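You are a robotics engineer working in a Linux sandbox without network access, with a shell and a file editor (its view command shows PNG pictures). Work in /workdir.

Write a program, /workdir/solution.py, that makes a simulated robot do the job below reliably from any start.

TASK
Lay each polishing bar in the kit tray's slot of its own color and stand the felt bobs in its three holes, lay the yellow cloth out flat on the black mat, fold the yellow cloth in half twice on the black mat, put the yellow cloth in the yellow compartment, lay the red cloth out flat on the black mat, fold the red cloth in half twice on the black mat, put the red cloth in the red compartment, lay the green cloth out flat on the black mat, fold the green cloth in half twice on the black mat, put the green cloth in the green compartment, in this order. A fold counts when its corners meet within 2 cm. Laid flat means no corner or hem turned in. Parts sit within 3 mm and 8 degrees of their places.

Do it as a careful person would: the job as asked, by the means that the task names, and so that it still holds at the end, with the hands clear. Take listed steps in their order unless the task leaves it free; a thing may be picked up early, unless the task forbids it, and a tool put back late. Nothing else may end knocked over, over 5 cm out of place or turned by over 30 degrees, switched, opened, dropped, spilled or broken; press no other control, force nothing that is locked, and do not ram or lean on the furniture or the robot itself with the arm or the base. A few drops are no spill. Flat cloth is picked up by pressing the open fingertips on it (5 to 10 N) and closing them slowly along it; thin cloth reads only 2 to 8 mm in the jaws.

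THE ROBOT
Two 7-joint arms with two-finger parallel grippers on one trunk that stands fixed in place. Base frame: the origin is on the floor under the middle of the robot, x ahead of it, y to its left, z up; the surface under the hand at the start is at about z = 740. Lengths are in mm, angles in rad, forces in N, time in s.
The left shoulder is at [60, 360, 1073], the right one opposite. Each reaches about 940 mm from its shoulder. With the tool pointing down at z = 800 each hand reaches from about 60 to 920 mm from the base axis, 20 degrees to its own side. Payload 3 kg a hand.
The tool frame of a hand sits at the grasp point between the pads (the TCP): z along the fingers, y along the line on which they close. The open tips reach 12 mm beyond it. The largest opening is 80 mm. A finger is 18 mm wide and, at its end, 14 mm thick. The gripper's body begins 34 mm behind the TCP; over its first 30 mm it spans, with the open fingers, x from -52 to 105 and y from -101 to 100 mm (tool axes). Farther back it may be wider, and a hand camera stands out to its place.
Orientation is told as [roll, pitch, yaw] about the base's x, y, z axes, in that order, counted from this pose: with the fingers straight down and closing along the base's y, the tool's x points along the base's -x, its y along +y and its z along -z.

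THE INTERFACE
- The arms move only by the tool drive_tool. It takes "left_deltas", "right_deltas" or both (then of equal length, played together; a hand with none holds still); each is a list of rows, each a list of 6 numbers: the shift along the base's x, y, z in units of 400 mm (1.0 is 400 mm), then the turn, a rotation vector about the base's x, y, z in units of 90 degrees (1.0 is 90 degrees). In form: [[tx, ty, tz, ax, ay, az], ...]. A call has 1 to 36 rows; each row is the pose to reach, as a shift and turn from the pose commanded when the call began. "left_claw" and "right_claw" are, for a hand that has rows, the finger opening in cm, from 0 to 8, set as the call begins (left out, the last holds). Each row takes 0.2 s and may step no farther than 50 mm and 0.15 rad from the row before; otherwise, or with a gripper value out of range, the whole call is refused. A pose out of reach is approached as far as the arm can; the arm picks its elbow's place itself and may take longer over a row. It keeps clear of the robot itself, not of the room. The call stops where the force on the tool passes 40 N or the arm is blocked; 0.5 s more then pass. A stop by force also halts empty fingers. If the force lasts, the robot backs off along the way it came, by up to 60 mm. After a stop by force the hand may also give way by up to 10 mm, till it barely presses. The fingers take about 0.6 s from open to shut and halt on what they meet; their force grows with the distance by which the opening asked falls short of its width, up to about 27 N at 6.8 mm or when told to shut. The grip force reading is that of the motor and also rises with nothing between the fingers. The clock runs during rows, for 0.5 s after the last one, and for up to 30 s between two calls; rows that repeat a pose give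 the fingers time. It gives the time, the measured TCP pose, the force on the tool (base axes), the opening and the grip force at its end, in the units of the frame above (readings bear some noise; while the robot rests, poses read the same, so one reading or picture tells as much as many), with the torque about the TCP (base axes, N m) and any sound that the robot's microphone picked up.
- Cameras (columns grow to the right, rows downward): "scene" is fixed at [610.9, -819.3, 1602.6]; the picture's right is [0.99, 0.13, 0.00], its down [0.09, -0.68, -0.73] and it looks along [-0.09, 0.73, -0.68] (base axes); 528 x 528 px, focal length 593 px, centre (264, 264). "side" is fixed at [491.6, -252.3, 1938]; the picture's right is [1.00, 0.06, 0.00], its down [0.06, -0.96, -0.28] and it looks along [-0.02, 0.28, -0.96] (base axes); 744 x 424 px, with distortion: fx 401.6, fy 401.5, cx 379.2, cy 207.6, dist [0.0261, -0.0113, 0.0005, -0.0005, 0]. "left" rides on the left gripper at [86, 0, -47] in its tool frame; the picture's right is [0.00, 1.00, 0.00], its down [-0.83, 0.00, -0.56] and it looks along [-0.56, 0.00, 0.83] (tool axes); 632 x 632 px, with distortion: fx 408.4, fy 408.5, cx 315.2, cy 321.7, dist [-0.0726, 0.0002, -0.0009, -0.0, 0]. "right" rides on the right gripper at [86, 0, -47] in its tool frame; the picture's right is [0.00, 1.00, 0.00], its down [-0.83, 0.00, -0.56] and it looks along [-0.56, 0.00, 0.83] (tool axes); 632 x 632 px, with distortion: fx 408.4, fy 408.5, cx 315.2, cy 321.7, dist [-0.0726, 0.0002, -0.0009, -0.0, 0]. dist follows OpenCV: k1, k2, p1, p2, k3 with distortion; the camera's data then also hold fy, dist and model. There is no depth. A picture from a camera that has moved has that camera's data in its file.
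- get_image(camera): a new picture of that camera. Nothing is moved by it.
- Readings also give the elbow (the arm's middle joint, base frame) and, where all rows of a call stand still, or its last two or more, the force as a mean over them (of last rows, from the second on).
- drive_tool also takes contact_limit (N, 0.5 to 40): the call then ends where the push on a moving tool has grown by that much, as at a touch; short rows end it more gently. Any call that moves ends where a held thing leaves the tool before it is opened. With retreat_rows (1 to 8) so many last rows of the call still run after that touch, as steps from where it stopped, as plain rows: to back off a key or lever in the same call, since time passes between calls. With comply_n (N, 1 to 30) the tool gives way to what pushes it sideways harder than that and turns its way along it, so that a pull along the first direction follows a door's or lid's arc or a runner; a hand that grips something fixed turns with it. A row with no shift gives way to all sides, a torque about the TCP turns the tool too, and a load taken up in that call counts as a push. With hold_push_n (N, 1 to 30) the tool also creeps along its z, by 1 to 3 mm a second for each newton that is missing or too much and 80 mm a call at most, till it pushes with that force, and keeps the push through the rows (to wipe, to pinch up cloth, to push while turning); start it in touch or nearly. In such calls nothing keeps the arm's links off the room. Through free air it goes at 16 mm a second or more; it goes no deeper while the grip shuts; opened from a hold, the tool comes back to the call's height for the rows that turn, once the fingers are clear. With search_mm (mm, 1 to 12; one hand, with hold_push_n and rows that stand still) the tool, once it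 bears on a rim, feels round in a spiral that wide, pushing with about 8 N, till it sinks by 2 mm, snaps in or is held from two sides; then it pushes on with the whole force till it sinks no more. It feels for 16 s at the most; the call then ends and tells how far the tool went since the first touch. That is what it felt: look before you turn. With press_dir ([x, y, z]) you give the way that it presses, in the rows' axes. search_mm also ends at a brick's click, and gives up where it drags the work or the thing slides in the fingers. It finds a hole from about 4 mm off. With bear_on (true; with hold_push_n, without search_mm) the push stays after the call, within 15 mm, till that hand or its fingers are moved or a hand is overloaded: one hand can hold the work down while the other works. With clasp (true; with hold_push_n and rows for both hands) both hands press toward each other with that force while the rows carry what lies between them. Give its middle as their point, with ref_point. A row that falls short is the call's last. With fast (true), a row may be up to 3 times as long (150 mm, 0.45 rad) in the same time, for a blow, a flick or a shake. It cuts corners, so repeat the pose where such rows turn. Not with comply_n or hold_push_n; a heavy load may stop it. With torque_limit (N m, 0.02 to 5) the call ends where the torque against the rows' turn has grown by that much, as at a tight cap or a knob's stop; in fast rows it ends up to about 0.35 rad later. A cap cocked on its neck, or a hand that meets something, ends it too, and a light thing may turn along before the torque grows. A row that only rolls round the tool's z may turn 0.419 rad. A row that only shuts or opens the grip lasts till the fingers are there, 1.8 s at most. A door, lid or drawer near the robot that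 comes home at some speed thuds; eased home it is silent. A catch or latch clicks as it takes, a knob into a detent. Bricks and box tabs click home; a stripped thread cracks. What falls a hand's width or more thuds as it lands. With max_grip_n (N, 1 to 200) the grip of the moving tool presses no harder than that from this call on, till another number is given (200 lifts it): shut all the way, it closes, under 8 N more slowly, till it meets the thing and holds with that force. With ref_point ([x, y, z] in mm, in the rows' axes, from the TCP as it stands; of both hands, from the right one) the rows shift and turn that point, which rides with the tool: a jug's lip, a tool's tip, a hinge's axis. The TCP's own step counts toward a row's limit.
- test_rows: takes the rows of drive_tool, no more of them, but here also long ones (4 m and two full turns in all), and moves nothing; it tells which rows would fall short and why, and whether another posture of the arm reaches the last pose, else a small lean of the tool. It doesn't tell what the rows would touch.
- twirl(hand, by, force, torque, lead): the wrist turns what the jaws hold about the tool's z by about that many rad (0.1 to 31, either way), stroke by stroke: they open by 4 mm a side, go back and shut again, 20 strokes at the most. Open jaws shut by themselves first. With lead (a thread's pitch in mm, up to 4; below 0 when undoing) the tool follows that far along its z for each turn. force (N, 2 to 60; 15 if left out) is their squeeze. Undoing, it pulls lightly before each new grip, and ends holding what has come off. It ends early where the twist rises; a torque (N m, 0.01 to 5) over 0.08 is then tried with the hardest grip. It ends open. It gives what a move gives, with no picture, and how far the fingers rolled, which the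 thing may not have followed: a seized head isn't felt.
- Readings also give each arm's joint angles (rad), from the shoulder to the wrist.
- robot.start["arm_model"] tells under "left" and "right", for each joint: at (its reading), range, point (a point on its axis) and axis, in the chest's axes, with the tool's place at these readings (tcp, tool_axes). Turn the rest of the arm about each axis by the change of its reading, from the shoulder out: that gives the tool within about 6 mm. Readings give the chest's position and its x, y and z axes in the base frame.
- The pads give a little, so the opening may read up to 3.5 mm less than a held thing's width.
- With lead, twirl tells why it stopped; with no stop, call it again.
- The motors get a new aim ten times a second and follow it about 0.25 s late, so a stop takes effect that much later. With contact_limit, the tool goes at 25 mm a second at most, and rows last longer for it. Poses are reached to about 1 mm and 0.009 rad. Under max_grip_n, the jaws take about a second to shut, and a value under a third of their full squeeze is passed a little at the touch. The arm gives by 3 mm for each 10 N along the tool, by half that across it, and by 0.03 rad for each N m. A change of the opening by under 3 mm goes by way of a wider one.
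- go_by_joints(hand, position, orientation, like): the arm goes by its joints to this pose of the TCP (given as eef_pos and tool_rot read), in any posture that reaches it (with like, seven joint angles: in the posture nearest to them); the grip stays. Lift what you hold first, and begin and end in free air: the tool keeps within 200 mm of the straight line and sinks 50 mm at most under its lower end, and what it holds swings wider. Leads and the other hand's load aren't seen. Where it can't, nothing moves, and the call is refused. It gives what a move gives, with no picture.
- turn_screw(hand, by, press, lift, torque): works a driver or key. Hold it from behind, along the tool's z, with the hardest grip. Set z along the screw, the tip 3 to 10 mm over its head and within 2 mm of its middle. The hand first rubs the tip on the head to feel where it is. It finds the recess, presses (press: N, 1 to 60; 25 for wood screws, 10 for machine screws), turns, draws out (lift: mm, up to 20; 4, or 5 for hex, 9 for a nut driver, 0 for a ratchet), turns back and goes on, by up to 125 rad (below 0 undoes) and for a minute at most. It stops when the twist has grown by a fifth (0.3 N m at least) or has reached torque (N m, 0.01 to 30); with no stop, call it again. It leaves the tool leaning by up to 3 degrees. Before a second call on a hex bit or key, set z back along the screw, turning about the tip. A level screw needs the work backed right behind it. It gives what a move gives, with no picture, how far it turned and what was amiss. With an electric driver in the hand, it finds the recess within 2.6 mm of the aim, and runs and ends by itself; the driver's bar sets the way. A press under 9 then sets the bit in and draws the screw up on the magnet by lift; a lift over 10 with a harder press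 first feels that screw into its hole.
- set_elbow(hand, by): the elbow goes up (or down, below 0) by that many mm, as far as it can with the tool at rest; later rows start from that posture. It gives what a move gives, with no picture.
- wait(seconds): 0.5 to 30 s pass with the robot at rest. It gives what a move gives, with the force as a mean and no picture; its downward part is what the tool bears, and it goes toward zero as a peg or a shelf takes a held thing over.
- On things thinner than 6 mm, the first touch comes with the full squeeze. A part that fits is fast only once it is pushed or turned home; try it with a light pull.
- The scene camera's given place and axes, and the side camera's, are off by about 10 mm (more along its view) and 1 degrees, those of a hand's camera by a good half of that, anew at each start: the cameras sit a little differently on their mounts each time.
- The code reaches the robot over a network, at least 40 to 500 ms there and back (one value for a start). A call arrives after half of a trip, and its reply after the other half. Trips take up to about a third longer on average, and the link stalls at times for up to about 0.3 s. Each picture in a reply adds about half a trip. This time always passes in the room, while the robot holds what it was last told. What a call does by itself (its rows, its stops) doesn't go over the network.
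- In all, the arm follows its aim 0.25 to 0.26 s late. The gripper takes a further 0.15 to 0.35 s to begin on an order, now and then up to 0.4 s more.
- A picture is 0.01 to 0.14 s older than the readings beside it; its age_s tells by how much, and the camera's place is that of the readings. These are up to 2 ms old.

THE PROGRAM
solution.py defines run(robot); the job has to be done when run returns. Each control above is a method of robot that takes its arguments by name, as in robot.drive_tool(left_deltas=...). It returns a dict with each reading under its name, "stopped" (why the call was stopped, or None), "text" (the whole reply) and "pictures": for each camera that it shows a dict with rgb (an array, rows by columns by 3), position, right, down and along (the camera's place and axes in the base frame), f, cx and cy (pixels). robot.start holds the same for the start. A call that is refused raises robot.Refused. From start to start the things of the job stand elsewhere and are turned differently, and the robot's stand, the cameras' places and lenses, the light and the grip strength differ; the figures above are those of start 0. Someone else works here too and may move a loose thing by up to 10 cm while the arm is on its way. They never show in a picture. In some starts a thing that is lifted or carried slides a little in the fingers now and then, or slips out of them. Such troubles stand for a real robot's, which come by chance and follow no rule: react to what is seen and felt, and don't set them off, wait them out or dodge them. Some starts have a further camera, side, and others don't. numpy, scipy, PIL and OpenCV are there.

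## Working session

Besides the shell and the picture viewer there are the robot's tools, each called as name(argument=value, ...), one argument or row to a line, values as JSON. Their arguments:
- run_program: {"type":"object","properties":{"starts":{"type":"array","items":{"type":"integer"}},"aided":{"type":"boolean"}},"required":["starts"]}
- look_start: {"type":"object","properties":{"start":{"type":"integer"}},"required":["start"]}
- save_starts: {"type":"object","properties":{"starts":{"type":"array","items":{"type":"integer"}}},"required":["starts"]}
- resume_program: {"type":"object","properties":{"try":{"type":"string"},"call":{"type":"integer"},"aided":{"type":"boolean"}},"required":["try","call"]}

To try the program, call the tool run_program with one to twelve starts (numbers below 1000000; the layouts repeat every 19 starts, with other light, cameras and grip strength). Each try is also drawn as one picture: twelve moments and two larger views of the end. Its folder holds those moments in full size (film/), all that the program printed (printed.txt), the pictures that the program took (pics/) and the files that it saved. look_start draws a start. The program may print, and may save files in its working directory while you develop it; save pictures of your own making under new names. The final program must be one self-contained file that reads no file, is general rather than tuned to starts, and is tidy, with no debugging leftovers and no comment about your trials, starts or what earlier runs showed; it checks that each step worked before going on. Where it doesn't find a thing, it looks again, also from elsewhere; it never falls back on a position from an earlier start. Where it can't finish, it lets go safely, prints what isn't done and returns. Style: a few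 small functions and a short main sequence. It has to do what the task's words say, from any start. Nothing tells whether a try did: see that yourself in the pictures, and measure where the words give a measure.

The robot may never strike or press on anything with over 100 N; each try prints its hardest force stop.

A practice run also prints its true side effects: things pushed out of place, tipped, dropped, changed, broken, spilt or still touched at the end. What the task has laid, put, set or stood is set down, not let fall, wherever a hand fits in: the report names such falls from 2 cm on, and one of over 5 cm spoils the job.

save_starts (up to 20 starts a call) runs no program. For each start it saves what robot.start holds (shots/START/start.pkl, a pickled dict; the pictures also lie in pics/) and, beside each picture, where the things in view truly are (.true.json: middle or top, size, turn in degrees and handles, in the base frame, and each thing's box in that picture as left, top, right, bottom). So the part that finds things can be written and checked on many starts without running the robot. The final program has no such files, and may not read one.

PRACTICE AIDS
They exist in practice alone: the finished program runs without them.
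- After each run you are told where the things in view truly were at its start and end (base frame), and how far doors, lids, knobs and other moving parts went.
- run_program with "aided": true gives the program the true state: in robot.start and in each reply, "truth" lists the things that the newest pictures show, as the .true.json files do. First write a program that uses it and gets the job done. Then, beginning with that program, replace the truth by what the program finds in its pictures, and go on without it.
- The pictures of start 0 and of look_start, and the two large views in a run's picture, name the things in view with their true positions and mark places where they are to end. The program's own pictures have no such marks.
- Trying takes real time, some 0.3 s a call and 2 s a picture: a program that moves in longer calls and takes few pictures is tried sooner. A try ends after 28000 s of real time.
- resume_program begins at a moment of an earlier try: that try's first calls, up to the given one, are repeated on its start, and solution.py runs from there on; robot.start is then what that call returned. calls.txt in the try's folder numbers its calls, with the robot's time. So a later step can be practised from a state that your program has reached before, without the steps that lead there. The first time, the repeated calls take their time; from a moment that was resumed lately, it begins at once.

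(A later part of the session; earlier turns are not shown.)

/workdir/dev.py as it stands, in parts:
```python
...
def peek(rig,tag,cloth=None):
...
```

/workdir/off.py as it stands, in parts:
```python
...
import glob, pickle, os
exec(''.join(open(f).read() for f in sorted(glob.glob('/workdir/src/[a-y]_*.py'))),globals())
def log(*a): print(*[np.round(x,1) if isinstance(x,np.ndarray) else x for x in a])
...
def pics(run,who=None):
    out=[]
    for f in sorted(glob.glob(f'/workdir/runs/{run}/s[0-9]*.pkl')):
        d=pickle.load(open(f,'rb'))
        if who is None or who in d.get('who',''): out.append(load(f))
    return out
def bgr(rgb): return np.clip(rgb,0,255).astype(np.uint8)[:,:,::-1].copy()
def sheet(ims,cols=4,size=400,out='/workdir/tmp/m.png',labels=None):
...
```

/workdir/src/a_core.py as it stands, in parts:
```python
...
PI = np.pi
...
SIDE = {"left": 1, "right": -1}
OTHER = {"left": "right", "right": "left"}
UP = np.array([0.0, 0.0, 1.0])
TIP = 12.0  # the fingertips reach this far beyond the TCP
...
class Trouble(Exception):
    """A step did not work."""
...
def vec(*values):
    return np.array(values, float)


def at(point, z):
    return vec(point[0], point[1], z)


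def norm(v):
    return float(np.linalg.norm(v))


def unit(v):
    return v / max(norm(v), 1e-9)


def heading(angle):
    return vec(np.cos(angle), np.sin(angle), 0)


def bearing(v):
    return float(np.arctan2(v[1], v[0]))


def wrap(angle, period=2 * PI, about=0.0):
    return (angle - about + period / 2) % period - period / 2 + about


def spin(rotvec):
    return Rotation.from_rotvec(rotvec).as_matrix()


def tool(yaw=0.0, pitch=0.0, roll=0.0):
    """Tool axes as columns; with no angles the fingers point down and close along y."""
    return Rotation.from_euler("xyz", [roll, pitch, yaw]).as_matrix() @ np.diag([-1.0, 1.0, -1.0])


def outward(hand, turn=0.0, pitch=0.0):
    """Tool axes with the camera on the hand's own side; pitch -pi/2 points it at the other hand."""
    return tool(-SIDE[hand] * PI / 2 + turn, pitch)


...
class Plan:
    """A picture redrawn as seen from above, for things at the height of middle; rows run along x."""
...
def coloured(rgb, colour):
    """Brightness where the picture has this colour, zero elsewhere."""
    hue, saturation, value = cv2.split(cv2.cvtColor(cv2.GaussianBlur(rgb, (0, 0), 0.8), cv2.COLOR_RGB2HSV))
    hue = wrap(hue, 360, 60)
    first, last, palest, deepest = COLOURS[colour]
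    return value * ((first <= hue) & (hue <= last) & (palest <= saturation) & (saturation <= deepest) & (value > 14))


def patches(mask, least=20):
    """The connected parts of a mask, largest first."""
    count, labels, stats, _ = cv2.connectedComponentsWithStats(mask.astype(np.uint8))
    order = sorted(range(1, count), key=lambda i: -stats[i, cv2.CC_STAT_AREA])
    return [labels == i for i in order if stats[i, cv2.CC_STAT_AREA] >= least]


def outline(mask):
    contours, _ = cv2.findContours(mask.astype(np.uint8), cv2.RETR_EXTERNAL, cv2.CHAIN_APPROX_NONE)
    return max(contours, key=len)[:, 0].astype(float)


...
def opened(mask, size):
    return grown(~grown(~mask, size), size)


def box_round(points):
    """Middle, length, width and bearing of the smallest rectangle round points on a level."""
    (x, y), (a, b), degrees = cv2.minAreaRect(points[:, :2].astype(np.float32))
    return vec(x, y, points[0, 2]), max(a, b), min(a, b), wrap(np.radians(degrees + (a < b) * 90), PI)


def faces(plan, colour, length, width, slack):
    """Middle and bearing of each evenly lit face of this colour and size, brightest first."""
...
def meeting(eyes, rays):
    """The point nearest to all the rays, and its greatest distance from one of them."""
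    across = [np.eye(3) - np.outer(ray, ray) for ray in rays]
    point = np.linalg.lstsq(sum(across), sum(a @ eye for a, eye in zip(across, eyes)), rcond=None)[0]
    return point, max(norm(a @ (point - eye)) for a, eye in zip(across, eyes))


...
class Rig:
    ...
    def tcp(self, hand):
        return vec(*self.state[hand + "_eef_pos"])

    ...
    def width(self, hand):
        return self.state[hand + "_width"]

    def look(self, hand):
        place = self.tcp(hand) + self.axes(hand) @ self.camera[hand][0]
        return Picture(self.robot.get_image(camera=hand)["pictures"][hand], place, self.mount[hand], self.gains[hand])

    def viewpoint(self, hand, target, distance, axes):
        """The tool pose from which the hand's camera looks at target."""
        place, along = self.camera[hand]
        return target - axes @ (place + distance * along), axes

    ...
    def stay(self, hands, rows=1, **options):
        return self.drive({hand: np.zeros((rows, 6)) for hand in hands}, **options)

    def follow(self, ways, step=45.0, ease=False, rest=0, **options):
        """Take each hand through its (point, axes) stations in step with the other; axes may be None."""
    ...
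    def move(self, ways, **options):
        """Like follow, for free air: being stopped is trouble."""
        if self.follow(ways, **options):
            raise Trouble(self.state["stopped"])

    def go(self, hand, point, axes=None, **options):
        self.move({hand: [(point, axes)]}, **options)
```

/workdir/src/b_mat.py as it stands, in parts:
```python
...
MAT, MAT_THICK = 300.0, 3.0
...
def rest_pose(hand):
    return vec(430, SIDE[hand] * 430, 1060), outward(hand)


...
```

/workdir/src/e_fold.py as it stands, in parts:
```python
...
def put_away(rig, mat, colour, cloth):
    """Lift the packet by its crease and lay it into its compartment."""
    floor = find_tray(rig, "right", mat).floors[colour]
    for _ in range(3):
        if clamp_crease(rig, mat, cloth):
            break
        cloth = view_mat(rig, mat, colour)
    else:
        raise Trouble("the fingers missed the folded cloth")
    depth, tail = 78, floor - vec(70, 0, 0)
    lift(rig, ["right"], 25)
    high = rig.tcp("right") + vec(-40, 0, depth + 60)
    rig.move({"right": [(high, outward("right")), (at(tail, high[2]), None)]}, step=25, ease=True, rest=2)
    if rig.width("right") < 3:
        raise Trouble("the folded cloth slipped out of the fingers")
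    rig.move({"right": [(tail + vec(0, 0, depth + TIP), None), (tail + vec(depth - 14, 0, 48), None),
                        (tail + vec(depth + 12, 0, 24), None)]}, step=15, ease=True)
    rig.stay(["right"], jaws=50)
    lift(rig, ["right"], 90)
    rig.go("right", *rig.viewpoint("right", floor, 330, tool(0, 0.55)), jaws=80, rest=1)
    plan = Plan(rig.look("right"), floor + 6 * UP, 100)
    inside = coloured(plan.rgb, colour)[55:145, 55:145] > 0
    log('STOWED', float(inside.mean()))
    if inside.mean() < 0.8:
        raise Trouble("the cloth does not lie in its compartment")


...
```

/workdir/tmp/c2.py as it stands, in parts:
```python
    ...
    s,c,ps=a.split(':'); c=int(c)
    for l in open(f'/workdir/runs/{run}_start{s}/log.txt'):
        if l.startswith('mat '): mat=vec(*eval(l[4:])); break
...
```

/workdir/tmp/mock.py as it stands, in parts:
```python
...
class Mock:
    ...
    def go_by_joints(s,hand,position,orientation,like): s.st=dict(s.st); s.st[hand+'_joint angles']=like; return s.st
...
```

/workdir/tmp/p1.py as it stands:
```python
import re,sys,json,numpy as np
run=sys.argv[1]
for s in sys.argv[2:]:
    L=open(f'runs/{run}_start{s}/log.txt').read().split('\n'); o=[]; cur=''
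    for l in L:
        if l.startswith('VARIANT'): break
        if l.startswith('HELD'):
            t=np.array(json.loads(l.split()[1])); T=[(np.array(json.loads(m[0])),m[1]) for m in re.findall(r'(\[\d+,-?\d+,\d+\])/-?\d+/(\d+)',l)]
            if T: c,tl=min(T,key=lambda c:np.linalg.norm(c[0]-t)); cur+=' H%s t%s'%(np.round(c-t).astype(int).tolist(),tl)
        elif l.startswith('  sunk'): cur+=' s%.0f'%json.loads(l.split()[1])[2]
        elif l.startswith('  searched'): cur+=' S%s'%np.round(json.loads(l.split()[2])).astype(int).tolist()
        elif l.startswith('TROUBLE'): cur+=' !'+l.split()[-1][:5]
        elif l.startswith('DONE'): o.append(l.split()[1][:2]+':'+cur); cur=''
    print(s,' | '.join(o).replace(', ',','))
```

```bash
cd /workdir && cat > src/c_parts.py <<'E'


# ---------------------------------------------------------------- getting about

REST_JOINTS = vec(-0.1, -0.5, 0, 2.6, 0, 1.1, -1.7)
SURVEY = ((0, 0, 380, 0), (-110, 0, 380, 2.9), (0, 0, 480, 0), (-60, 170, 450, 0), (-60, -170, 450, 0),
          (-200, 0, 450, 0), (-200, 250, 450, 0), (-100, -400, 450, 0))  # dx, dy, distance, yaw


def overreach(hand, point):
    """How far beyond the easy reach of an upright tool a point on the table lies."""
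    return np.linalg.norm(point[..., :2] - vec(60, SIDE[hand] * 360), axis=-1) - 780


def park(rig, hand):
    """Send a hand to its rest and untwist its arm."""
    point, axes = rest_pose(hand)
    if norm(rig.tcp(hand) - point) > 10:
        rig.move({hand: [(at(rig.tcp(hand), max(rig.tcp(hand)[2], 900)), None), (point, axes)]})
    if np.abs(rig.state[hand + "_joint angles"] - REST_JOINTS).max() > 0.7:
        try:
            rig.state = rig.robot.go_by_joints(hand=hand, position=point.tolist(),
                                               orientation=[0, 0, -SIDE[hand] * PI / 2], like=REST_JOINTS.tolist())
        except rig.robot.Refused:
            print(f"the {hand} arm stays as it is bent")


def travel(rig, hand, point, axes, clear=890, **options):
    """Go there by way of a height that clears everything on the table, turning the way that the wrist can."""
    here, way = rig.tcp(hand), []
    if norm((point - here)[:2]) > 30:
        way = [(at(end, clear), turned) for end, turned in ((here, None), (point, axes)) if end[2] < clear]
    if np.ptp([wrap(bearing(-a[:, 0]), about=-SIDE[hand] * PI / 2) for a in (rig.axes(hand), axes)]) > 2.8:
        way.insert(int(here[2] < clear), (at((here + point) / 2, max(clear, (here[2] + point[2]) / 2)), outward(hand)))
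    rig.move({hand: way + [(point, axes)]}, **options)


def lift(rig, hands, height):
    """Raise the hands, also where leaving the surface jolts them."""
    goals = {hand: [(rig.tcp(hand) + height * UP, None)] for hand in hands}
    for _ in range(3):
        if not rig.follow(goals, step=20):
            return


def feel_down(rig, hand, point, axes, force=3):
    """Lower the hand toward point until it touches something; gives the height reached."""
    rig.follow({hand: [(point, axes)]}, contact_limit=force, step=5)
    return rig.tcp(hand)[2]


def survey(rig, hand, near, find, what):
    """Look for something from one place after another; find takes the picture and the point looked at."""
    park(rig, OTHER[hand])
    for dx, dy, distance, yaw in SURVEY:
        target = near + vec(dx, dy, 0)
        axes = tool(-SIDE[hand] * yaw, np.interp(target[0], [520, 720], [0.45, 0.1]))
        travel(rig, hand, *rig.viewpoint(hand, target, distance, axes), rest=1)
        found = find(rig.look(hand), target)
        if found:
            return found
    raise Trouble(f"{what} is not in sight")


# ---------------------------------------------------------------- bars and bobs

# face: length, width and slack of the top as seen; levels: its likely heights; grip: the TCP's depth below it
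Kind = namedtuple("Kind", "hand face levels width height grip sink")
BAR = Kind("left", (89, 27, 5), (24, 52), 28.0, 24.0, -1.5, 11.0)
BOB = Kind("right", (17.5, 17, 3.3), (58,), 18.0, 52.0, 14.0, 20.0)
FALLEN_BOB = BOB._replace(face=(21, 13.5, 5), levels=(16, 44))
BAR_COLOURS = ("blue", "brown", "white")
TRAY_HEIGHT, TRAY_FLOOR = 34.0, 6.0
SLOT_PITCH, MARK_TO_SLOT, CELL = 52.0, 63.0, 166.0
CELLS = {"yellow": (-1, 0), "red": (-1, -1), "green": (0, -1)}  # counted from the cell with the slots


class Tray:
    """The kit tray, known from the coloured mark before each slot in a picture."""

    def __init__(self, picture, marks):
        self.picture, self.marks = picture, marks
        self.yaw = wrap(box_round(np.array(list(marks.values())))[3] + PI / 2, PI)
        ahead, across, row = heading(self.yaw), heading(self.yaw + PI / 2), np.mean(list(marks.values()), axis=0)
        self.insert = row + MARK_TO_SLOT * ahead
        self.seats = {colour: self.insert + across * SLOT_PITCH * round((mark - row) @ across / SLOT_PITCH)
                      for colour, mark in marks.items()}
        self.seats.update({hole: self.insert + MARK_TO_SLOT * ahead + across * SLOT_PITCH * (hole - 1) for hole in range(3)})
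        self.floors = {colour: self.insert + CELL * (i * ahead + j * across) + (TRAY_FLOOR - TRAY_HEIGHT) * UP
                       for colour, (i, j) in CELLS.items()}

    def offset(self, point):
        return (point - self.insert) @ spin(UP * self.yaw)

    def covers(self, point):
        return max(abs(self.offset(point)[:2] + CELL / 2)) < CELL + 5

    def filled(self, kind, seat):
        """Whether the picture shows a part's top where that of a seated one belongs."""
        top = self.seats[seat] + (kind.height - kind.sink) * UP
        found = faces(Plan(self.picture, top, 70, 0.6), seat if kind is BAR else "white", *kind.face)
        log('  FILLED', seat, *[middle - top for middle, _ in found])
        return any(norm(middle - top) < 4.5 for middle, _ in found)


def see_tray(picture, near):
    plan = Plan(picture, near, 200, 0.6)
    for marks in product(*([middle for middle, _ in faces(plan, colour, 25, 21, 3.5)] for colour in BAR_COLOURS)):
        gaps = sorted(norm(a - b) for a, b in combinations(marks, 2))
        if np.allclose(gaps, vec(1, 1, 2) * SLOT_PITCH, atol=2.5):
            return Tray(picture, dict(zip(BAR_COLOURS, marks)))
    return None


def find_tray(rig, hand, mat):
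    return survey(rig, hand, mat + vec(110, -250, TRAY_HEIGHT - MAT_THICK), see_tray, "the tray")


def locate(rig, kinds, colour, near, wanted, what):
    """Kind, top and bearing of the wanted parts, placed in space by two pictures; near is a point on the table."""
    hand = kinds[0].hand

    def find(first, target):
        rig.go(hand, rig.tcp(hand) - vec(0, SIDE[hand] * 130, 0), rest=1)
        second, found = rig.look(hand), []
        for kind, level in ((kind, level) for kind in kinds for level in kind.levels):
            tops = (faces(Plan(p, at(target, near[2] + level), 250, 0.8), colour, *kind.face) for p in (first, second))
            for (a, yaw), (b, other_yaw) in product(*tops):
                top, miss = meeting([first.eye, second.eye], [unit(a - first.eye), unit(b - second.eye)])
                if abs(top[2] - a[2]) < 7 and level == kind.levels[0]:
                    top = (a + b) / 2
                if miss < 2.5 and abs(top[2] - a[2]) < 16 and wanted(kind, top):
                    log('  SEEN', what, kind.face[0], top, a, b, miss)
                    found.append((kind, top, (yaw + wrap(other_yaw, PI, yaw)) / 2))
        return found

    return survey(rig, hand, near + vec(0, SIDE[hand] * 65, kinds[0].levels[0]), find, what)


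def grasp(rig, hand, point, yaw, opening, shortfall=5):
    """Lower the open fingers to point and shut them if they get there, leaning no more than the reach asks for."""
    axes = tool(yaw, -np.clip(overreach(hand, point) / 170, 0, 0.4) * np.sign(np.cos(yaw)))
    travel(rig, hand, point + 36 * UP, axes, point[2] + 80, jaws=opening, rest=2)
    reached = feel_down(rig, hand, point, axes, 5) < point[2] + shortfall
    if reached:
        rig.go(hand, rig.tcp(hand) + UP * bool(rig.state["stopped"]), jaws=0)
    if not reached or rig.width(hand) < 3:
        release(rig, hand, opening)
    return reached and rig.width(hand) < opening - 2


def release(rig, hand, opening):
    rig.stay([hand], jaws=opening)
    lift(rig, [hand], 70)


def set_down(rig, hand, point, axes, opening):
    """Carry what the hand holds to where the TCP is about at point, and let go when it touches."""
    travel(rig, hand, point + 24 * UP, axes, step=35, rest=2)
    feel_down(rig, hand, point - 10 * UP, axes, 4)
    release(rig, hand, opening)


def lower_into(rig, kind, place, axes):
    """Lower the held part, whose foot is about at the rim when the TCP is at place, and feel it in to its full depth."""
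    hand, beside = kind.hand, place + 140 / kind.width * axes[:, 1]
    for spiral in (4, 7, 12):
        rig.move({hand: [(at(rig.tcp(hand), max(rig.tcp(hand)[2], place[2] + 22)), None), (beside + 22 * UP, axes)]},
                 step=25, rest=1)
        rim = feel_down(rig, hand, beside - 12 * UP, axes, 2.5)
        if rig.width(hand) < kind.width - 6:
            raise Trouble("the part slipped out of the fingers")
        rig.move({hand: [(at(beside, rim + 4), axes), (at(place, rim + 4), axes)]}, step=5, rest=1)
        peek(rig, 'HELD')
        if feel_down(rig, hand, at(place, rim - kind.sink - 6), axes) > rim - kind.sink + 2:
            log('  sunk', rim - place[2], rim - rig.tcp(hand)[2])
            rig.stay([hand], 2, hold_push_n=10, search_mm=spiral, press_dir=[0, 0, -1])
        log('  DEPTH', spiral, rim - place[2], at(place, rim) - rig.tcp(hand))
        if rig.tcp(hand)[2] < rim - kind.sink + 2:
            return
    raise Trouble("the part does not go in")


def seat_part(rig, mat, tray, kind, top, yaw, seat):
    """Take the held part, whose top and bearing are these, to its seat; one that does not go in is set on the mat."""
    hand, first_axes = kind.hand, rig.axes(hand := kind.hand)
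    grip = (rig.tcp(hand) - top) @ spin(UP * yaw) + kind.height * UP
    try:
        lift(rig, [hand], kind.sink + 40)
        over = tray.insert + vec(-8, 0, grip[2] + 42)
        rig.go(hand, over, spin(UP * (tray.yaw - yaw)) @ first_axes, step=35, ease=True, rest=1)
        tray = see_tray(rig.look(hand), tray.insert) or find_tray(rig, hand, mat)
        place, axes = tray.seats[seat] + spin(UP * tray.yaw) @ grip, spin(UP * (tray.yaw - yaw)) @ first_axes
        rig.go(hand, place + 42 * UP, axes, step=35)
        lower_into(rig, kind, place, axes)
    except Trouble:
        if rig.width(hand) > kind.width - 6:
            set_down(rig, hand, mat + vec(80, 0, grip[2]), spin(-UP * yaw) @ first_axes, kind.width + 9)
        raise
    release(rig, hand, kind.width + 8)
    peek(rig, 'RESULT')
    if not find_tray(rig, hand, mat).filled(kind, seat):
        raise Trouble("the part is not in its place")


def roll_over(rig, mat, yaw):
    """Set the bar, held on its side, on the mat and roll it onto its broad face with a fingertip."""
    top = mat + vec(80, 0, BAR.width)
    set_down(rig, "left", top + 3 * UP, tool(), BAR.width + 9)
    rig.go("left", top + vec(0, 10, TIP + 6), tool(), jaws=0, rest=1)
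    rig.stay(["left"], 3, hold_push_n=4)
    rig.follow({"left": [(rig.tcp("left") + vec(0, 30, 0), None)]}, step=3, hold_push_n=4)
    lift(rig, ["left"], 60)


def lay_bar(rig, mat, colour):
    tray = find_tray(rig, "left", mat)

    def no_slot_floor(_, top):
        return top[2] > tray.insert[2] or max(abs(tray.offset(top)[:2])) > CELL / 2

    _, top, yaw = locate(rig, [BAR], colour, mat + vec(220, -90, -MAT_THICK), no_slot_floor, f"the {colour} bar")[0]
    if not grasp(rig, "left", top - BAR.grip * UP, wrap(yaw, PI), BAR.width + 9):
        raise Trouble("the fingers missed the bar")
    if rig.width("left") < BAR.width - 3:
        roll_over(rig, mat, yaw)
        raise Trouble("the bar lay on its side")
    seat_part(rig, mat, tray, BAR, top, wrap(yaw, PI), colour)


def take_standing(rig, mat, top, others):
    """Grip a standing bob with the fingers clear of its neighbours and the hand clear of the wall; gives the yaw."""
    def room(yaw):
        fingers = [top + side * 20 * heading(yaw + PI / 2) for side in (1, -1)]
        return min([28] + [norm(finger - other) for finger in fingers for other in others]) - abs(yaw)

    yaws = [yaw for yaw in (0.35, -0.35, 0.7, -0.7) if top[0] + 52 * np.cos(yaw) + 101 * abs(np.sin(yaw)) < mat[0] + 410]
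    yaw = max([0.0] + yaws, key=room)
    if not grasp(rig, "right", top - BOB.grip * UP, yaw, BOB.width + 8):
        raise Trouble("the fingers missed the bob")
    return yaw


def fetch_fallen(rig, mat, top, yaw):
    """Lay a fallen bob on the mat, held across its head, across its shank or end to end, wherever the fingers fit."""
    for along, turn, opening in ((0, 0, 28), (25, 0, 20), (-25, 0, 20), (14, PI / 2, 66), (-14, PI / 2, 66)):
        if grasp(rig, "right", top + along * heading(yaw) - 9 * UP, wrap(yaw + turn, PI, 0.45), opening, 14):
            log('  FALLEN', along, turn, rig.width('right'))
            return set_down(rig, "right", mat + TIP * UP, tool(turn), opening)
    raise Trouble("the fingers missed the fallen bob")


def set_upright(rig, mat):
    """Take the bob that lies on the mat by its shank and pass it to the right hand upright; gives its top."""
    park(rig, "right")
    travel(rig, "left", *rig.viewpoint("left", mat, 280, outward("left", 0, 0.55)), jaws=80, rest=1)
    plan = Plan(rig.look("left"), mat + BOB.width / 2 * UP, 125, 0.5)
    grey = cv2.GaussianBlur(plan.rgb.mean(axis=2), (0, 0), 1.5)
    for part in patches(grey > 1.6 * np.median(grey), 1200):
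        middle, length, _, yaw = box_round(plan.place(outline(part)))
        head = heading(yaw) * np.sign((plan.place(np.argwhere(part).mean(axis=0)[::-1]) - middle) @ heading(yaw))
        log('  LYING', middle, length, yaw, head)
        if abs(length - BOB.height) < 8 and grasp(rig, "left", middle - 18 * head, wrap(bearing(head), about=-1.1), 24):
            break
    else:
        raise Trouble("the fingers missed the bob on the mat")
    top = (middle + (length / 2 - 1) * head - rig.tcp("left")) @ rig.axes("left")
    lift(rig, ["left"], 120)
    rig.move({"left": [(mat + 170 * UP, outward("left")), (mat + 200 * UP, outward("left", 0, -PI / 2))]}, rest=2)
    top = rig.tcp("left") + rig.axes("left") @ (top * vec(1, 0, 1))
    rig.move({"right": [(top + vec(0, -120, 90), outward("right")), (top + 40 * UP, None)]}, jaws=36, rest=2)
    peek(rig, 'PASS')
    feel_down(rig, "right", top - BOB.grip * UP, None, 5)
    rig.stay(["right"], jaws=0)
    rig.stay(["left"], jaws=30)
    rig.go("left", rig.tcp("left") + vec(0, 120, 0))
    park(rig, "left")
    return top


def stand_bob(rig, mat, hole):
    tray, table = find_tray(rig, "right", mat), mat[2] - MAT_THICK
    placed = [tray.seats[other] for other in range(3) if tray.filled(BOB, other)]
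    if any(seat is tray.seats[hole] for seat in placed):
        return

    def loose(kind, top):
        upright = top[2] > table + 49 and not tray.covers(top)
        return upright == (kind is BOB) and all(norm((top - p)[:2]) > 13 for p in placed + [tray.marks["white"]])

    bobs = locate(rig, [BOB, FALLEN_BOB], "white", at(mat + vec(270, -240, 0), table), loose, "a felt bob")
    kind, top, yaw = min(bobs, key=lambda bob: (bob[0] is BOB, bob[1][0]))
    if kind is BOB:
        yaw = take_standing(rig, mat, top, [other for _, other, _ in bobs if other is not top])
    else:
        fetch_fallen(rig, mat, top, yaw)
        top, yaw = set_upright(rig, mat), PI / 2
    seat_part(rig, mat, tray, BOB, top, yaw, hole)
E
sed -i 's/hand, first_axes = kind.hand, rig.axes(hand := kind.hand)/hand, first_axes = kind.hand, rig.axes(kind.hand)/' src/c_parts.py
cat > tmp/f2.py <<'E'
import sys; sys.path.insert(0,'/workdir')
from off import *
import glob,off
for d in sorted(glob.glob('runs/020_start*')):
    mat=[vec(*eval(l[4:])) for l in open(d+'/log.txt') if l.startswith('mat ')][0]
    P=[p for p in pics(d[5:],'find_tray')][:8]
    for p in P[2::2]:
        tr=see_tray(p,mat+vec(110,-250,31))
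        if not tr: print(d,'no tray'); continue
        out=[]
        off.log=lambda *a:out.append(' '.join(str(np.round(x[:2],1).tolist()) if isinstance(x,np.ndarray) and np.linalg.norm(x)<15 else ('' if isinstance(x,np.ndarray) else str(x)) for x in a[1:]))
        r=[tr.filled(BAR,c) for c in BAR_COLOURS]+[tr.filled(BOB,k) for k in range(3)]
        T=[t for t in p.d['truth'] if 'centre' in t]
        tt=[any('bar' in t['name'] and norm(vec(*t['centre'])-tr.seats[c]-UP)<6 for t in T) for c in BAR_COLOURS]+[any('bob' in t['name'] and norm(vec(*t['centre'])-tr.seats[c]-6*UP)<6 for t in T) for c in range(3)]
        print(d[9:],p.d['cam'][0],'OK ' if r==tt else 'DIFF',''.join(str(int(x)) for x in r),' | '.join(out).replace(', ',',').replace('  ',' '))
E
./py tmp/f2.py
```

```text
start0 l OK  110000 blue [-1.0,0.4] | brown [0.5,0.5] | white | 0 | 1 | 2 
start0 r OK  111100 blue [-0.7,-0.1] | brown [0.8,-0.4] | white [-0.7,0.2] | 0 [-0.9,0.4] | 1 | 2
start0 r OK  111111 blue [-1.0,-0.1] | brown [0.8,-0.4] | white [-0.7,0.3] | 0 [-1.3,0.5] | 1 [-0.7,0.8]  | 2 [-0.7,0.2]
start15 l OK  110000 blue [-0.1,0.8] | brown [-1.3,0.5] | white | 0 | 1 | 2
start15 r OK  111100 blue [0.2,0.8] | brown [-0.7,0.5] | white [0.2,-0.5] | 0 [0.2,-0.4] | 1 | 2
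start15 r OK  111110 blue [0.2,1.4] | brown [-1.6,0.2] | white [-0.4,-0.4] | 0 [-1.3,1.4] | 1 [-1.3,0.2] | 2 
start17 l DIFF 100000 blue [0.2,0.5] | brown [4.4,1.1] | white | 0 | 1 | 2
start17 r OK  111100 blue [-0.1,0.1] | brown [3.2,0.5] | white [0.3,0.1] [-1.0,-0.1] | 0 [-1.3,0.8] | 1 | 2
start17 r OK  111111 blue [-0.4,-0.4] | brown [3.8,-0.1] | white [0.5,0.2] | 0 [-1.3,0.2] | 1 [-1.4,-0.9] | 2 [-0.7,2.0]
start2 l OK  110000 blue [0.5,1.1] | brown [0.5,1.0] | white | 0 | 1 | 2
start2 r OK  111100 blue [0.2,0.5] | brown [0.4,-0.1] | white [-0.4,-0.1] | 0 [-0.4,-0.1] | 1 | 2
start2 r DIFF 111100 blue [-0.1,0.5] | brown [0.1,-0.1] | white [-0.7,-0.1] | 0 [-1.0,-0.1] | 1 | 2
start20 l OK  100000 blue [-1.0,0.9] | brown | white | 0 | 1 | 2
start20 r OK  111000 blue [-1.3,-0.1] | brown [-0.1,-0.4] | white [0.2,0.8] | 0 | 1 | 2
start20 r OK  111110 blue [-1.0,0.0] | brown [0.2,-0.7] | white [-0.1,-0.1] | 0 [-0.5,0.6] | 1 [-0.4,-0.1] | 2 
start3 l OK  100000 blue [-0.1,0.2] | brown | white | 0 | 1 | 2 
start3 r OK  111000 blue [-0.1,0.2] | brown [-0.4,0.5] | white [-0.7,-1.0] | 0 | 1 | 2 
start3 r OK  111000 blue [0.5,0.2] | brown [0.8,0.5] | white [0.5,-0.7] | 0 | 1 | 2
start30 l OK  110000 blue [-0.7,0.5] | brown [-0.1,-0.4] | white | 0  | 1  | 2
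start30 r OK  111100 blue [-1.3,-0.1] | brown [-0.7,-1.3] | white [-1.2,0.6] | 0 [-1.0,0.8] | 1  | 2
start30 r OK  111110 blue [-1.3,-0.4] | brown [-0.4,-1.0] | white [-0.9,0.3] | 0 [-1.0,0.2] | 1 [-0.7,-0.4] | 2 
start4 l OK  110000 blue [0.1,-0.1] | brown [0.2,0.5] | white | 0 | 1 | 2
start4 r OK  111000 blue [0.5,-0.4] | brown [0.5,0.5] | white [-0.3,0.5] | 0 | 1 | 2
start4 r OK  111000 blue [0.2,-0.4] | brown [0.6,0.5] | white [-0.2,0.3] | 0 | 1 | 2
start5 l OK  110000 blue [-0.4,-0.1] | brown [0.5,-0.1] | white | 0 | 1 | 2
start5 r OK  111100 blue [-0.7,-0.4] | brown [0.2,-0.7] | white [-1.3,-0.4] | 0 [-0.4,0.8] | 1 | 2
start5 r OK  111010 blue [-0.1,0.8] | brown [0.5,-0.1] | white [-1.0,-0.4] | 0 [6.2,-8.8] | 1 [-1.0,-0.1] | 2 
start6 l OK  110000 blue [0.2,0.2] | brown [-1.0,0.8] | white | 0 | 1 | 2
start6 r OK  111100 blue [-0.1,-0.1] | brown [-0.7,0.2] | white [-1.3,0.8] | 0 [-0.2,0.6] | 1 | 2
start6 r OK  111010 blue [-0.1,0.7] | brown [-0.5,0.2] | white [-0.7,0.2] | 0 | 1 [-0.4,-0.1] | 2 
start7 l OK  110000 blue [-0.7,1.4] | brown [-0.7,0.8] | white | 0 | 1 | 2 
start7 r OK  111100 blue [-0.8,1.1] | brown [-0.4,-1.0] | white [-0.7,-0.3] | 0 [-0.4,0.2] | 1 | 2
start7 r OK  111111 blue [-0.5,1.1] | brown [-0.1,-0.7] | white [-0.8,-0.9] | 0 [-0.7,0.5] | 1  [-0.4,0.2] | 2 [-0.7,-0.4] 
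start8 l OK  110000 blue [0.2,1.4] | brown [0.2,-0.1] | white | 0 | 1 | 2
start8 r OK  111000 blue [0.2,1.4] | brown [0.5,-0.8] | white [-0.3,-0.4] | 0 | 1 | 2
start8 r OK  111000 blue [-0.1,1.4] | brown [0.8,-0.7] | white [-0.1,-0.4] | 0 | 1 | 2
```

```bash
cd /workdir && sed -i 's/norm(middle - top) < 4.5 for/norm(middle - top) < 2.9 for/' src/c_parts.py && python3 tmp/p1.py 020 2 5 6 8 | cut -c1-900; for s in 2 5 6 8; do echo == $s; grep -E "RESULT|TROUBLE stand|pic .*stand_bob/find_tray" runs/020_start$s/log.txt | cut -c1-170 | tail -n +4; done
```

```text
2 bl: H[2,0,-12] t0 s2 S[-1,1,12] | br: H[2,0,-12] t0 s3 S[1,1,13] | wh: H[0,0,-12] t0 s13 | 0: H[0,1,-15] t1 s2 S[0,0,22] | 1: H[4,0,-17] t1 s0 S[3,-3,20] | 2: H[2,0,-16] t0 s19
5 bl: H[2,0,-12] t0 s2 S[-1,2,13] | br: H[1,0,-11] t0 s2 S[1,3,13] | wh: H[0,0,-9] t0 s13 | 0: H[1,0,-18] t1 s2 S[-3,0,22] | 1: H[-2,1,-14] t1 s6 S[-1,0,26] H[-2,0,-13] t1 s6 S[-2,-1,26] H[-2,0,-13] t2 s7 S[-2,-7,27] !in H[1,0,-17] t1 s22 | 2: H[0,1,-20] t1 s20
6 bl: H[-1,0,-11] t0 s2 S[1,2,12] | br: H[-1,0,-10] t0 s13 | wh: H[-1,0,-10] t0 s12 | 0: H[2,0,-18] t0 s1 S[1,0,20] | 1: H[1,0,-15] t0 s4 S[0,0,22] | 2: H[0,-1,-11] t1 s6 S[0,0,26] H[0,0,-12] t1 s7 S[3,-6,26] H[0,0,-11] t1 s6 S[2,-5,26] !in H[1,0,-17] t1 s1 S[2,0,21]
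8 bl: H[1,0,-11] t0 s1 S[1,0,11] | br: H[0,0,-11] t0 s4 S[0,-2,14] | wh: H[0,0,-6] t0 s12 | 0: H[-2,0,-12] t1 s4 S[0,2,25] H[-2,0,-12] t1 s4 S[7,1,26] H[-1,0,-10] t1 s6 S[6,0,25] !in !part | 1: !part H[1,1,-18] t2 s-0 S[2,1,20] | 2: H[1,0,-13] t1 s23
== 2
  pic 28 right stand_bob/find_tray/survey
RESULT [657.5,-176.1,864.6] fe[657,-175,780]/-67/0 fe[813,-37,772]/-66/0 fe[830,-73,772]/-66/0
  pic 34 right stand_bob/find_tray/survey
RESULT [652.4,-121.8,865.2] fe[657,-174,780]/-67/0 fe[657,-122,780]/-67/0 fe[829,-73,772]/-66/0
  pic 40 right stand_bob/find_tray/survey
RESULT [657.1,-71.2,867.5] fe[657,-174,780]/-67/0 fe[657,-122,780]/-67/0 fe[656,-71,780]/-66/3
== 5
  pic 28 right stand_bob/find_tray/survey
RESULT [655.4,-177.4,868.1] fe[658,-178,780]/-62/0 fe[781,-117,772]/-62/0 fe[800,-152,772]/-62/0
  pic 34 right stand_bob/find_tray/survey
RESULT [658.1,-181.0,882.6] fe[655,-180,800]/-55/0 fe[781,-117,772]/-62/0 fe[800,-152,772]/-62/0
TROUBLE stand_bob 1 the part does not go in
  pic 42 right stand_bob/find_tray/survey
RESULT [659.5,-124.0,863.9] fe[655,-180,800]/-55/0 fe[659,-123,780]/-61/0 fe[799,-152,772]/-61/0
  pic 48 right stand_bob/find_tray/survey
RESULT [659.6,-70.6,869.9] fe[655,-180,800]/-55/0 fe[659,-123,780]/-61/0 fe[659,-71,780]/-61/3
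== 6
  pic 28 right stand_bob/find_tray/survey
RESULT [653.0,-174.2,867.6] fe[798,-35,772]/-102/0 fe[790,-74,772]/-102/0 fe[656,-176,780]/-102/0
  pic 34 right stand_bob/find_tray/survey
RESULT [653.6,-123.4,860.3] fe[798,-36,772]/-102/0 fe[657,-125,780]/-103/0 fe[657,-177,780]/-103/0
  pic 40 right stand_bob/find_tray/survey
RESULT [655.7,-177.4,880.2] fe[798,-36,772]/-102/0 fe[656,-119,780]/-103/0 fe[633,-191,783]/-67/90
TROUBLE stand_bob 2 the part does not go in
  pic 48 right stand_bob/find_tray/survey
RESULT [651.8,-66.7,867.3] fe[654,-67,780]/-102/0 fe[655,-119,780]/-103/0 fe[633,-192,783]/-67/90
== 8
  pic 28 right stand_bob/find_tray/survey
RESULT [753.1,-140.3,868.1] fe[761,-61,772]/-96/0 fe[757,-99,772]/-96/5 fe[782,-145,760]/-93/118
TROUBLE stand_bob 0 the part does not go in
  pic 36 right stand_bob/find_tray/survey
TROUBLE stand_bob 0 the fingers missed the part
  pic 39 right stand_bob/find_tray/survey
TROUBLE stand_bob 1 the fingers missed the part
  pic 42 right stand_bob/find_tray/survey
RESULT [645.5,-119.4,867.6] fe[762,-56,772]/-96/0 fe[647,-119,780]/-99/0 fe[783,-142,760]/-92/118
  pic 48 right stand_bob/find_tray/survey
RESULT [647.5,-68.0,861.8] fe[647,-67,780]/-98/0 fe[647,-119,780]/-99/0 fe[783,-142,760]/-92/118
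```

```bash
cd /workdir && cat > tmp/f3.py <<'E'
import sys; sys.path.insert(0,'/workdir')
from off import *
import glob,off
ims=[]
for d in sorted(glob.glob('runs/020_start*')):
    mat=[vec(*eval(l[4:])) for l in open(d+'/log.txt') if l.startswith('mat ')][0]
    for p in pics(d[5:],'find_tray')[4:8]:
        tr=see_tray(p,mat+vec(110,-250,31))
        if not tr: continue
        T=[t for t in p.d['truth'] if 'centre' in t]; o=[]
        for c in range(3):
            if not any('bob' in t['name'] and norm(vec(*t['centre'])-tr.seats[c]-6*UP)<6 for t in T): continue
            top=tr.seats[c]+32*UP; plan=Plan(p,top,70,.6); light=coloured(plan.rgb,'white'); peaks=cv2.GaussianBlur(light,(0,0),2.5/.6); spot=(117,117); r=[]
            for share in (.94,.88):
                labels=cv2.connectedComponents(opened(light>share*peaks[spot],5).astype(np.uint8))[1]; face=(labels==labels[spot])&(labels>0)
                if face.any(): m,l,s,y=box_round(plan.place(outline(face))); r.append('%.0fx%.0f'%(l,s))
            o.append('/'.join(r)+' v%d'%peaks[spot])
            if d.endswith('start2') and c==1: ims.append(bgr(plan.rgb))
        print(d[9:],o)
sheet(ims,3,400)
E
./py tmp/f3.py
```

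```text
start0 ['16x14/16x16 v203']
start0 ['15x14/16x16 v190', '15x14/16x16 v190']
start0 ['16x15/16x16 v230', '14x14/16x16 v231', '14x14/16x16 v227']
start0 ['15x14/16x15 v200', '14x14/16x16 v199', '15x14/16x16 v197']
start15 ['16x15/17x16 v195']
start15 ['15x15/16x16 v199']
start15 ['16x15/16x16 v198', '16x15/16x16 v190']
start15 ['16x15/16x16 v178', '16x16/17x16 v168']
start17 ['16x14/16x16 v222']
start17 ['16x15/16x16 v213', '16x15/16x16 v211']
start17 ['16x15/16x16 v219', '15x15/16x16 v217', '15x15/16x16 v212']
start17 ['16x14/16x16 v195', '16x15/16x16 v194', '16x14/16x16 v189']
start2 ['15x14/16x16 v191']
start2 ['15x15/17x16 v203', '16x15/16x16 v200']
start2 ['16x14/16x16 v200', '140x113/140x113 v69']
start2 ['15x14/16x16 v188', '15x14/16x16 v185', '16x15/17x17 v181']
start20 []
start20 ['15x15/16x16 v202']
start20 ['15x15/16x16 v206', '15x14/16x16 v204']
start20 ['15x15/16x16 v178', '15x14/16x16 v176', '15x14/16x15 v172']
start3 []
start3 []
start3 []
start3 ['16x14/16x14 v224']
start30 ['14x14/16x16 v190']
start30 ['15x14/16x16 v199']
start30 ['15x14/16x16 v195', '16x14/16x15 v192']
start30 ['15x14/16x16 v200', '15x14/16x15 v198']
start4 []
start4 []
start4 []
start4 []
start5 ['16x14/16x16 v202']
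start5 []
start5 ['15x15/16x16 v207']
start5 ['15x14/16x16 v217', '15x15/16x16 v216']
start6 ['15x14/16x16 v229']
start6 ['16x14/16x16 v231', '15x14/16x16 v227']
start6 ['15x15/16x16 v222']
start6 ['16x15/16x16 v217', '15x14/16x16 v217']
start7 ['15x14/16x16 v247']
start7 ['15x15/16x16 v256', '15x15/16x16 v258']
start7 ['16x14/16x15 v236', '15x14/16x16 v234', '15x15/16x16 v234']
start7 ['16x14/16x16 v257', '16x15/16x16 v259', '16x15/17x16 v259']
start8 []
start8 []
start8 []
start8 ['16x14/16x16 v195']
```

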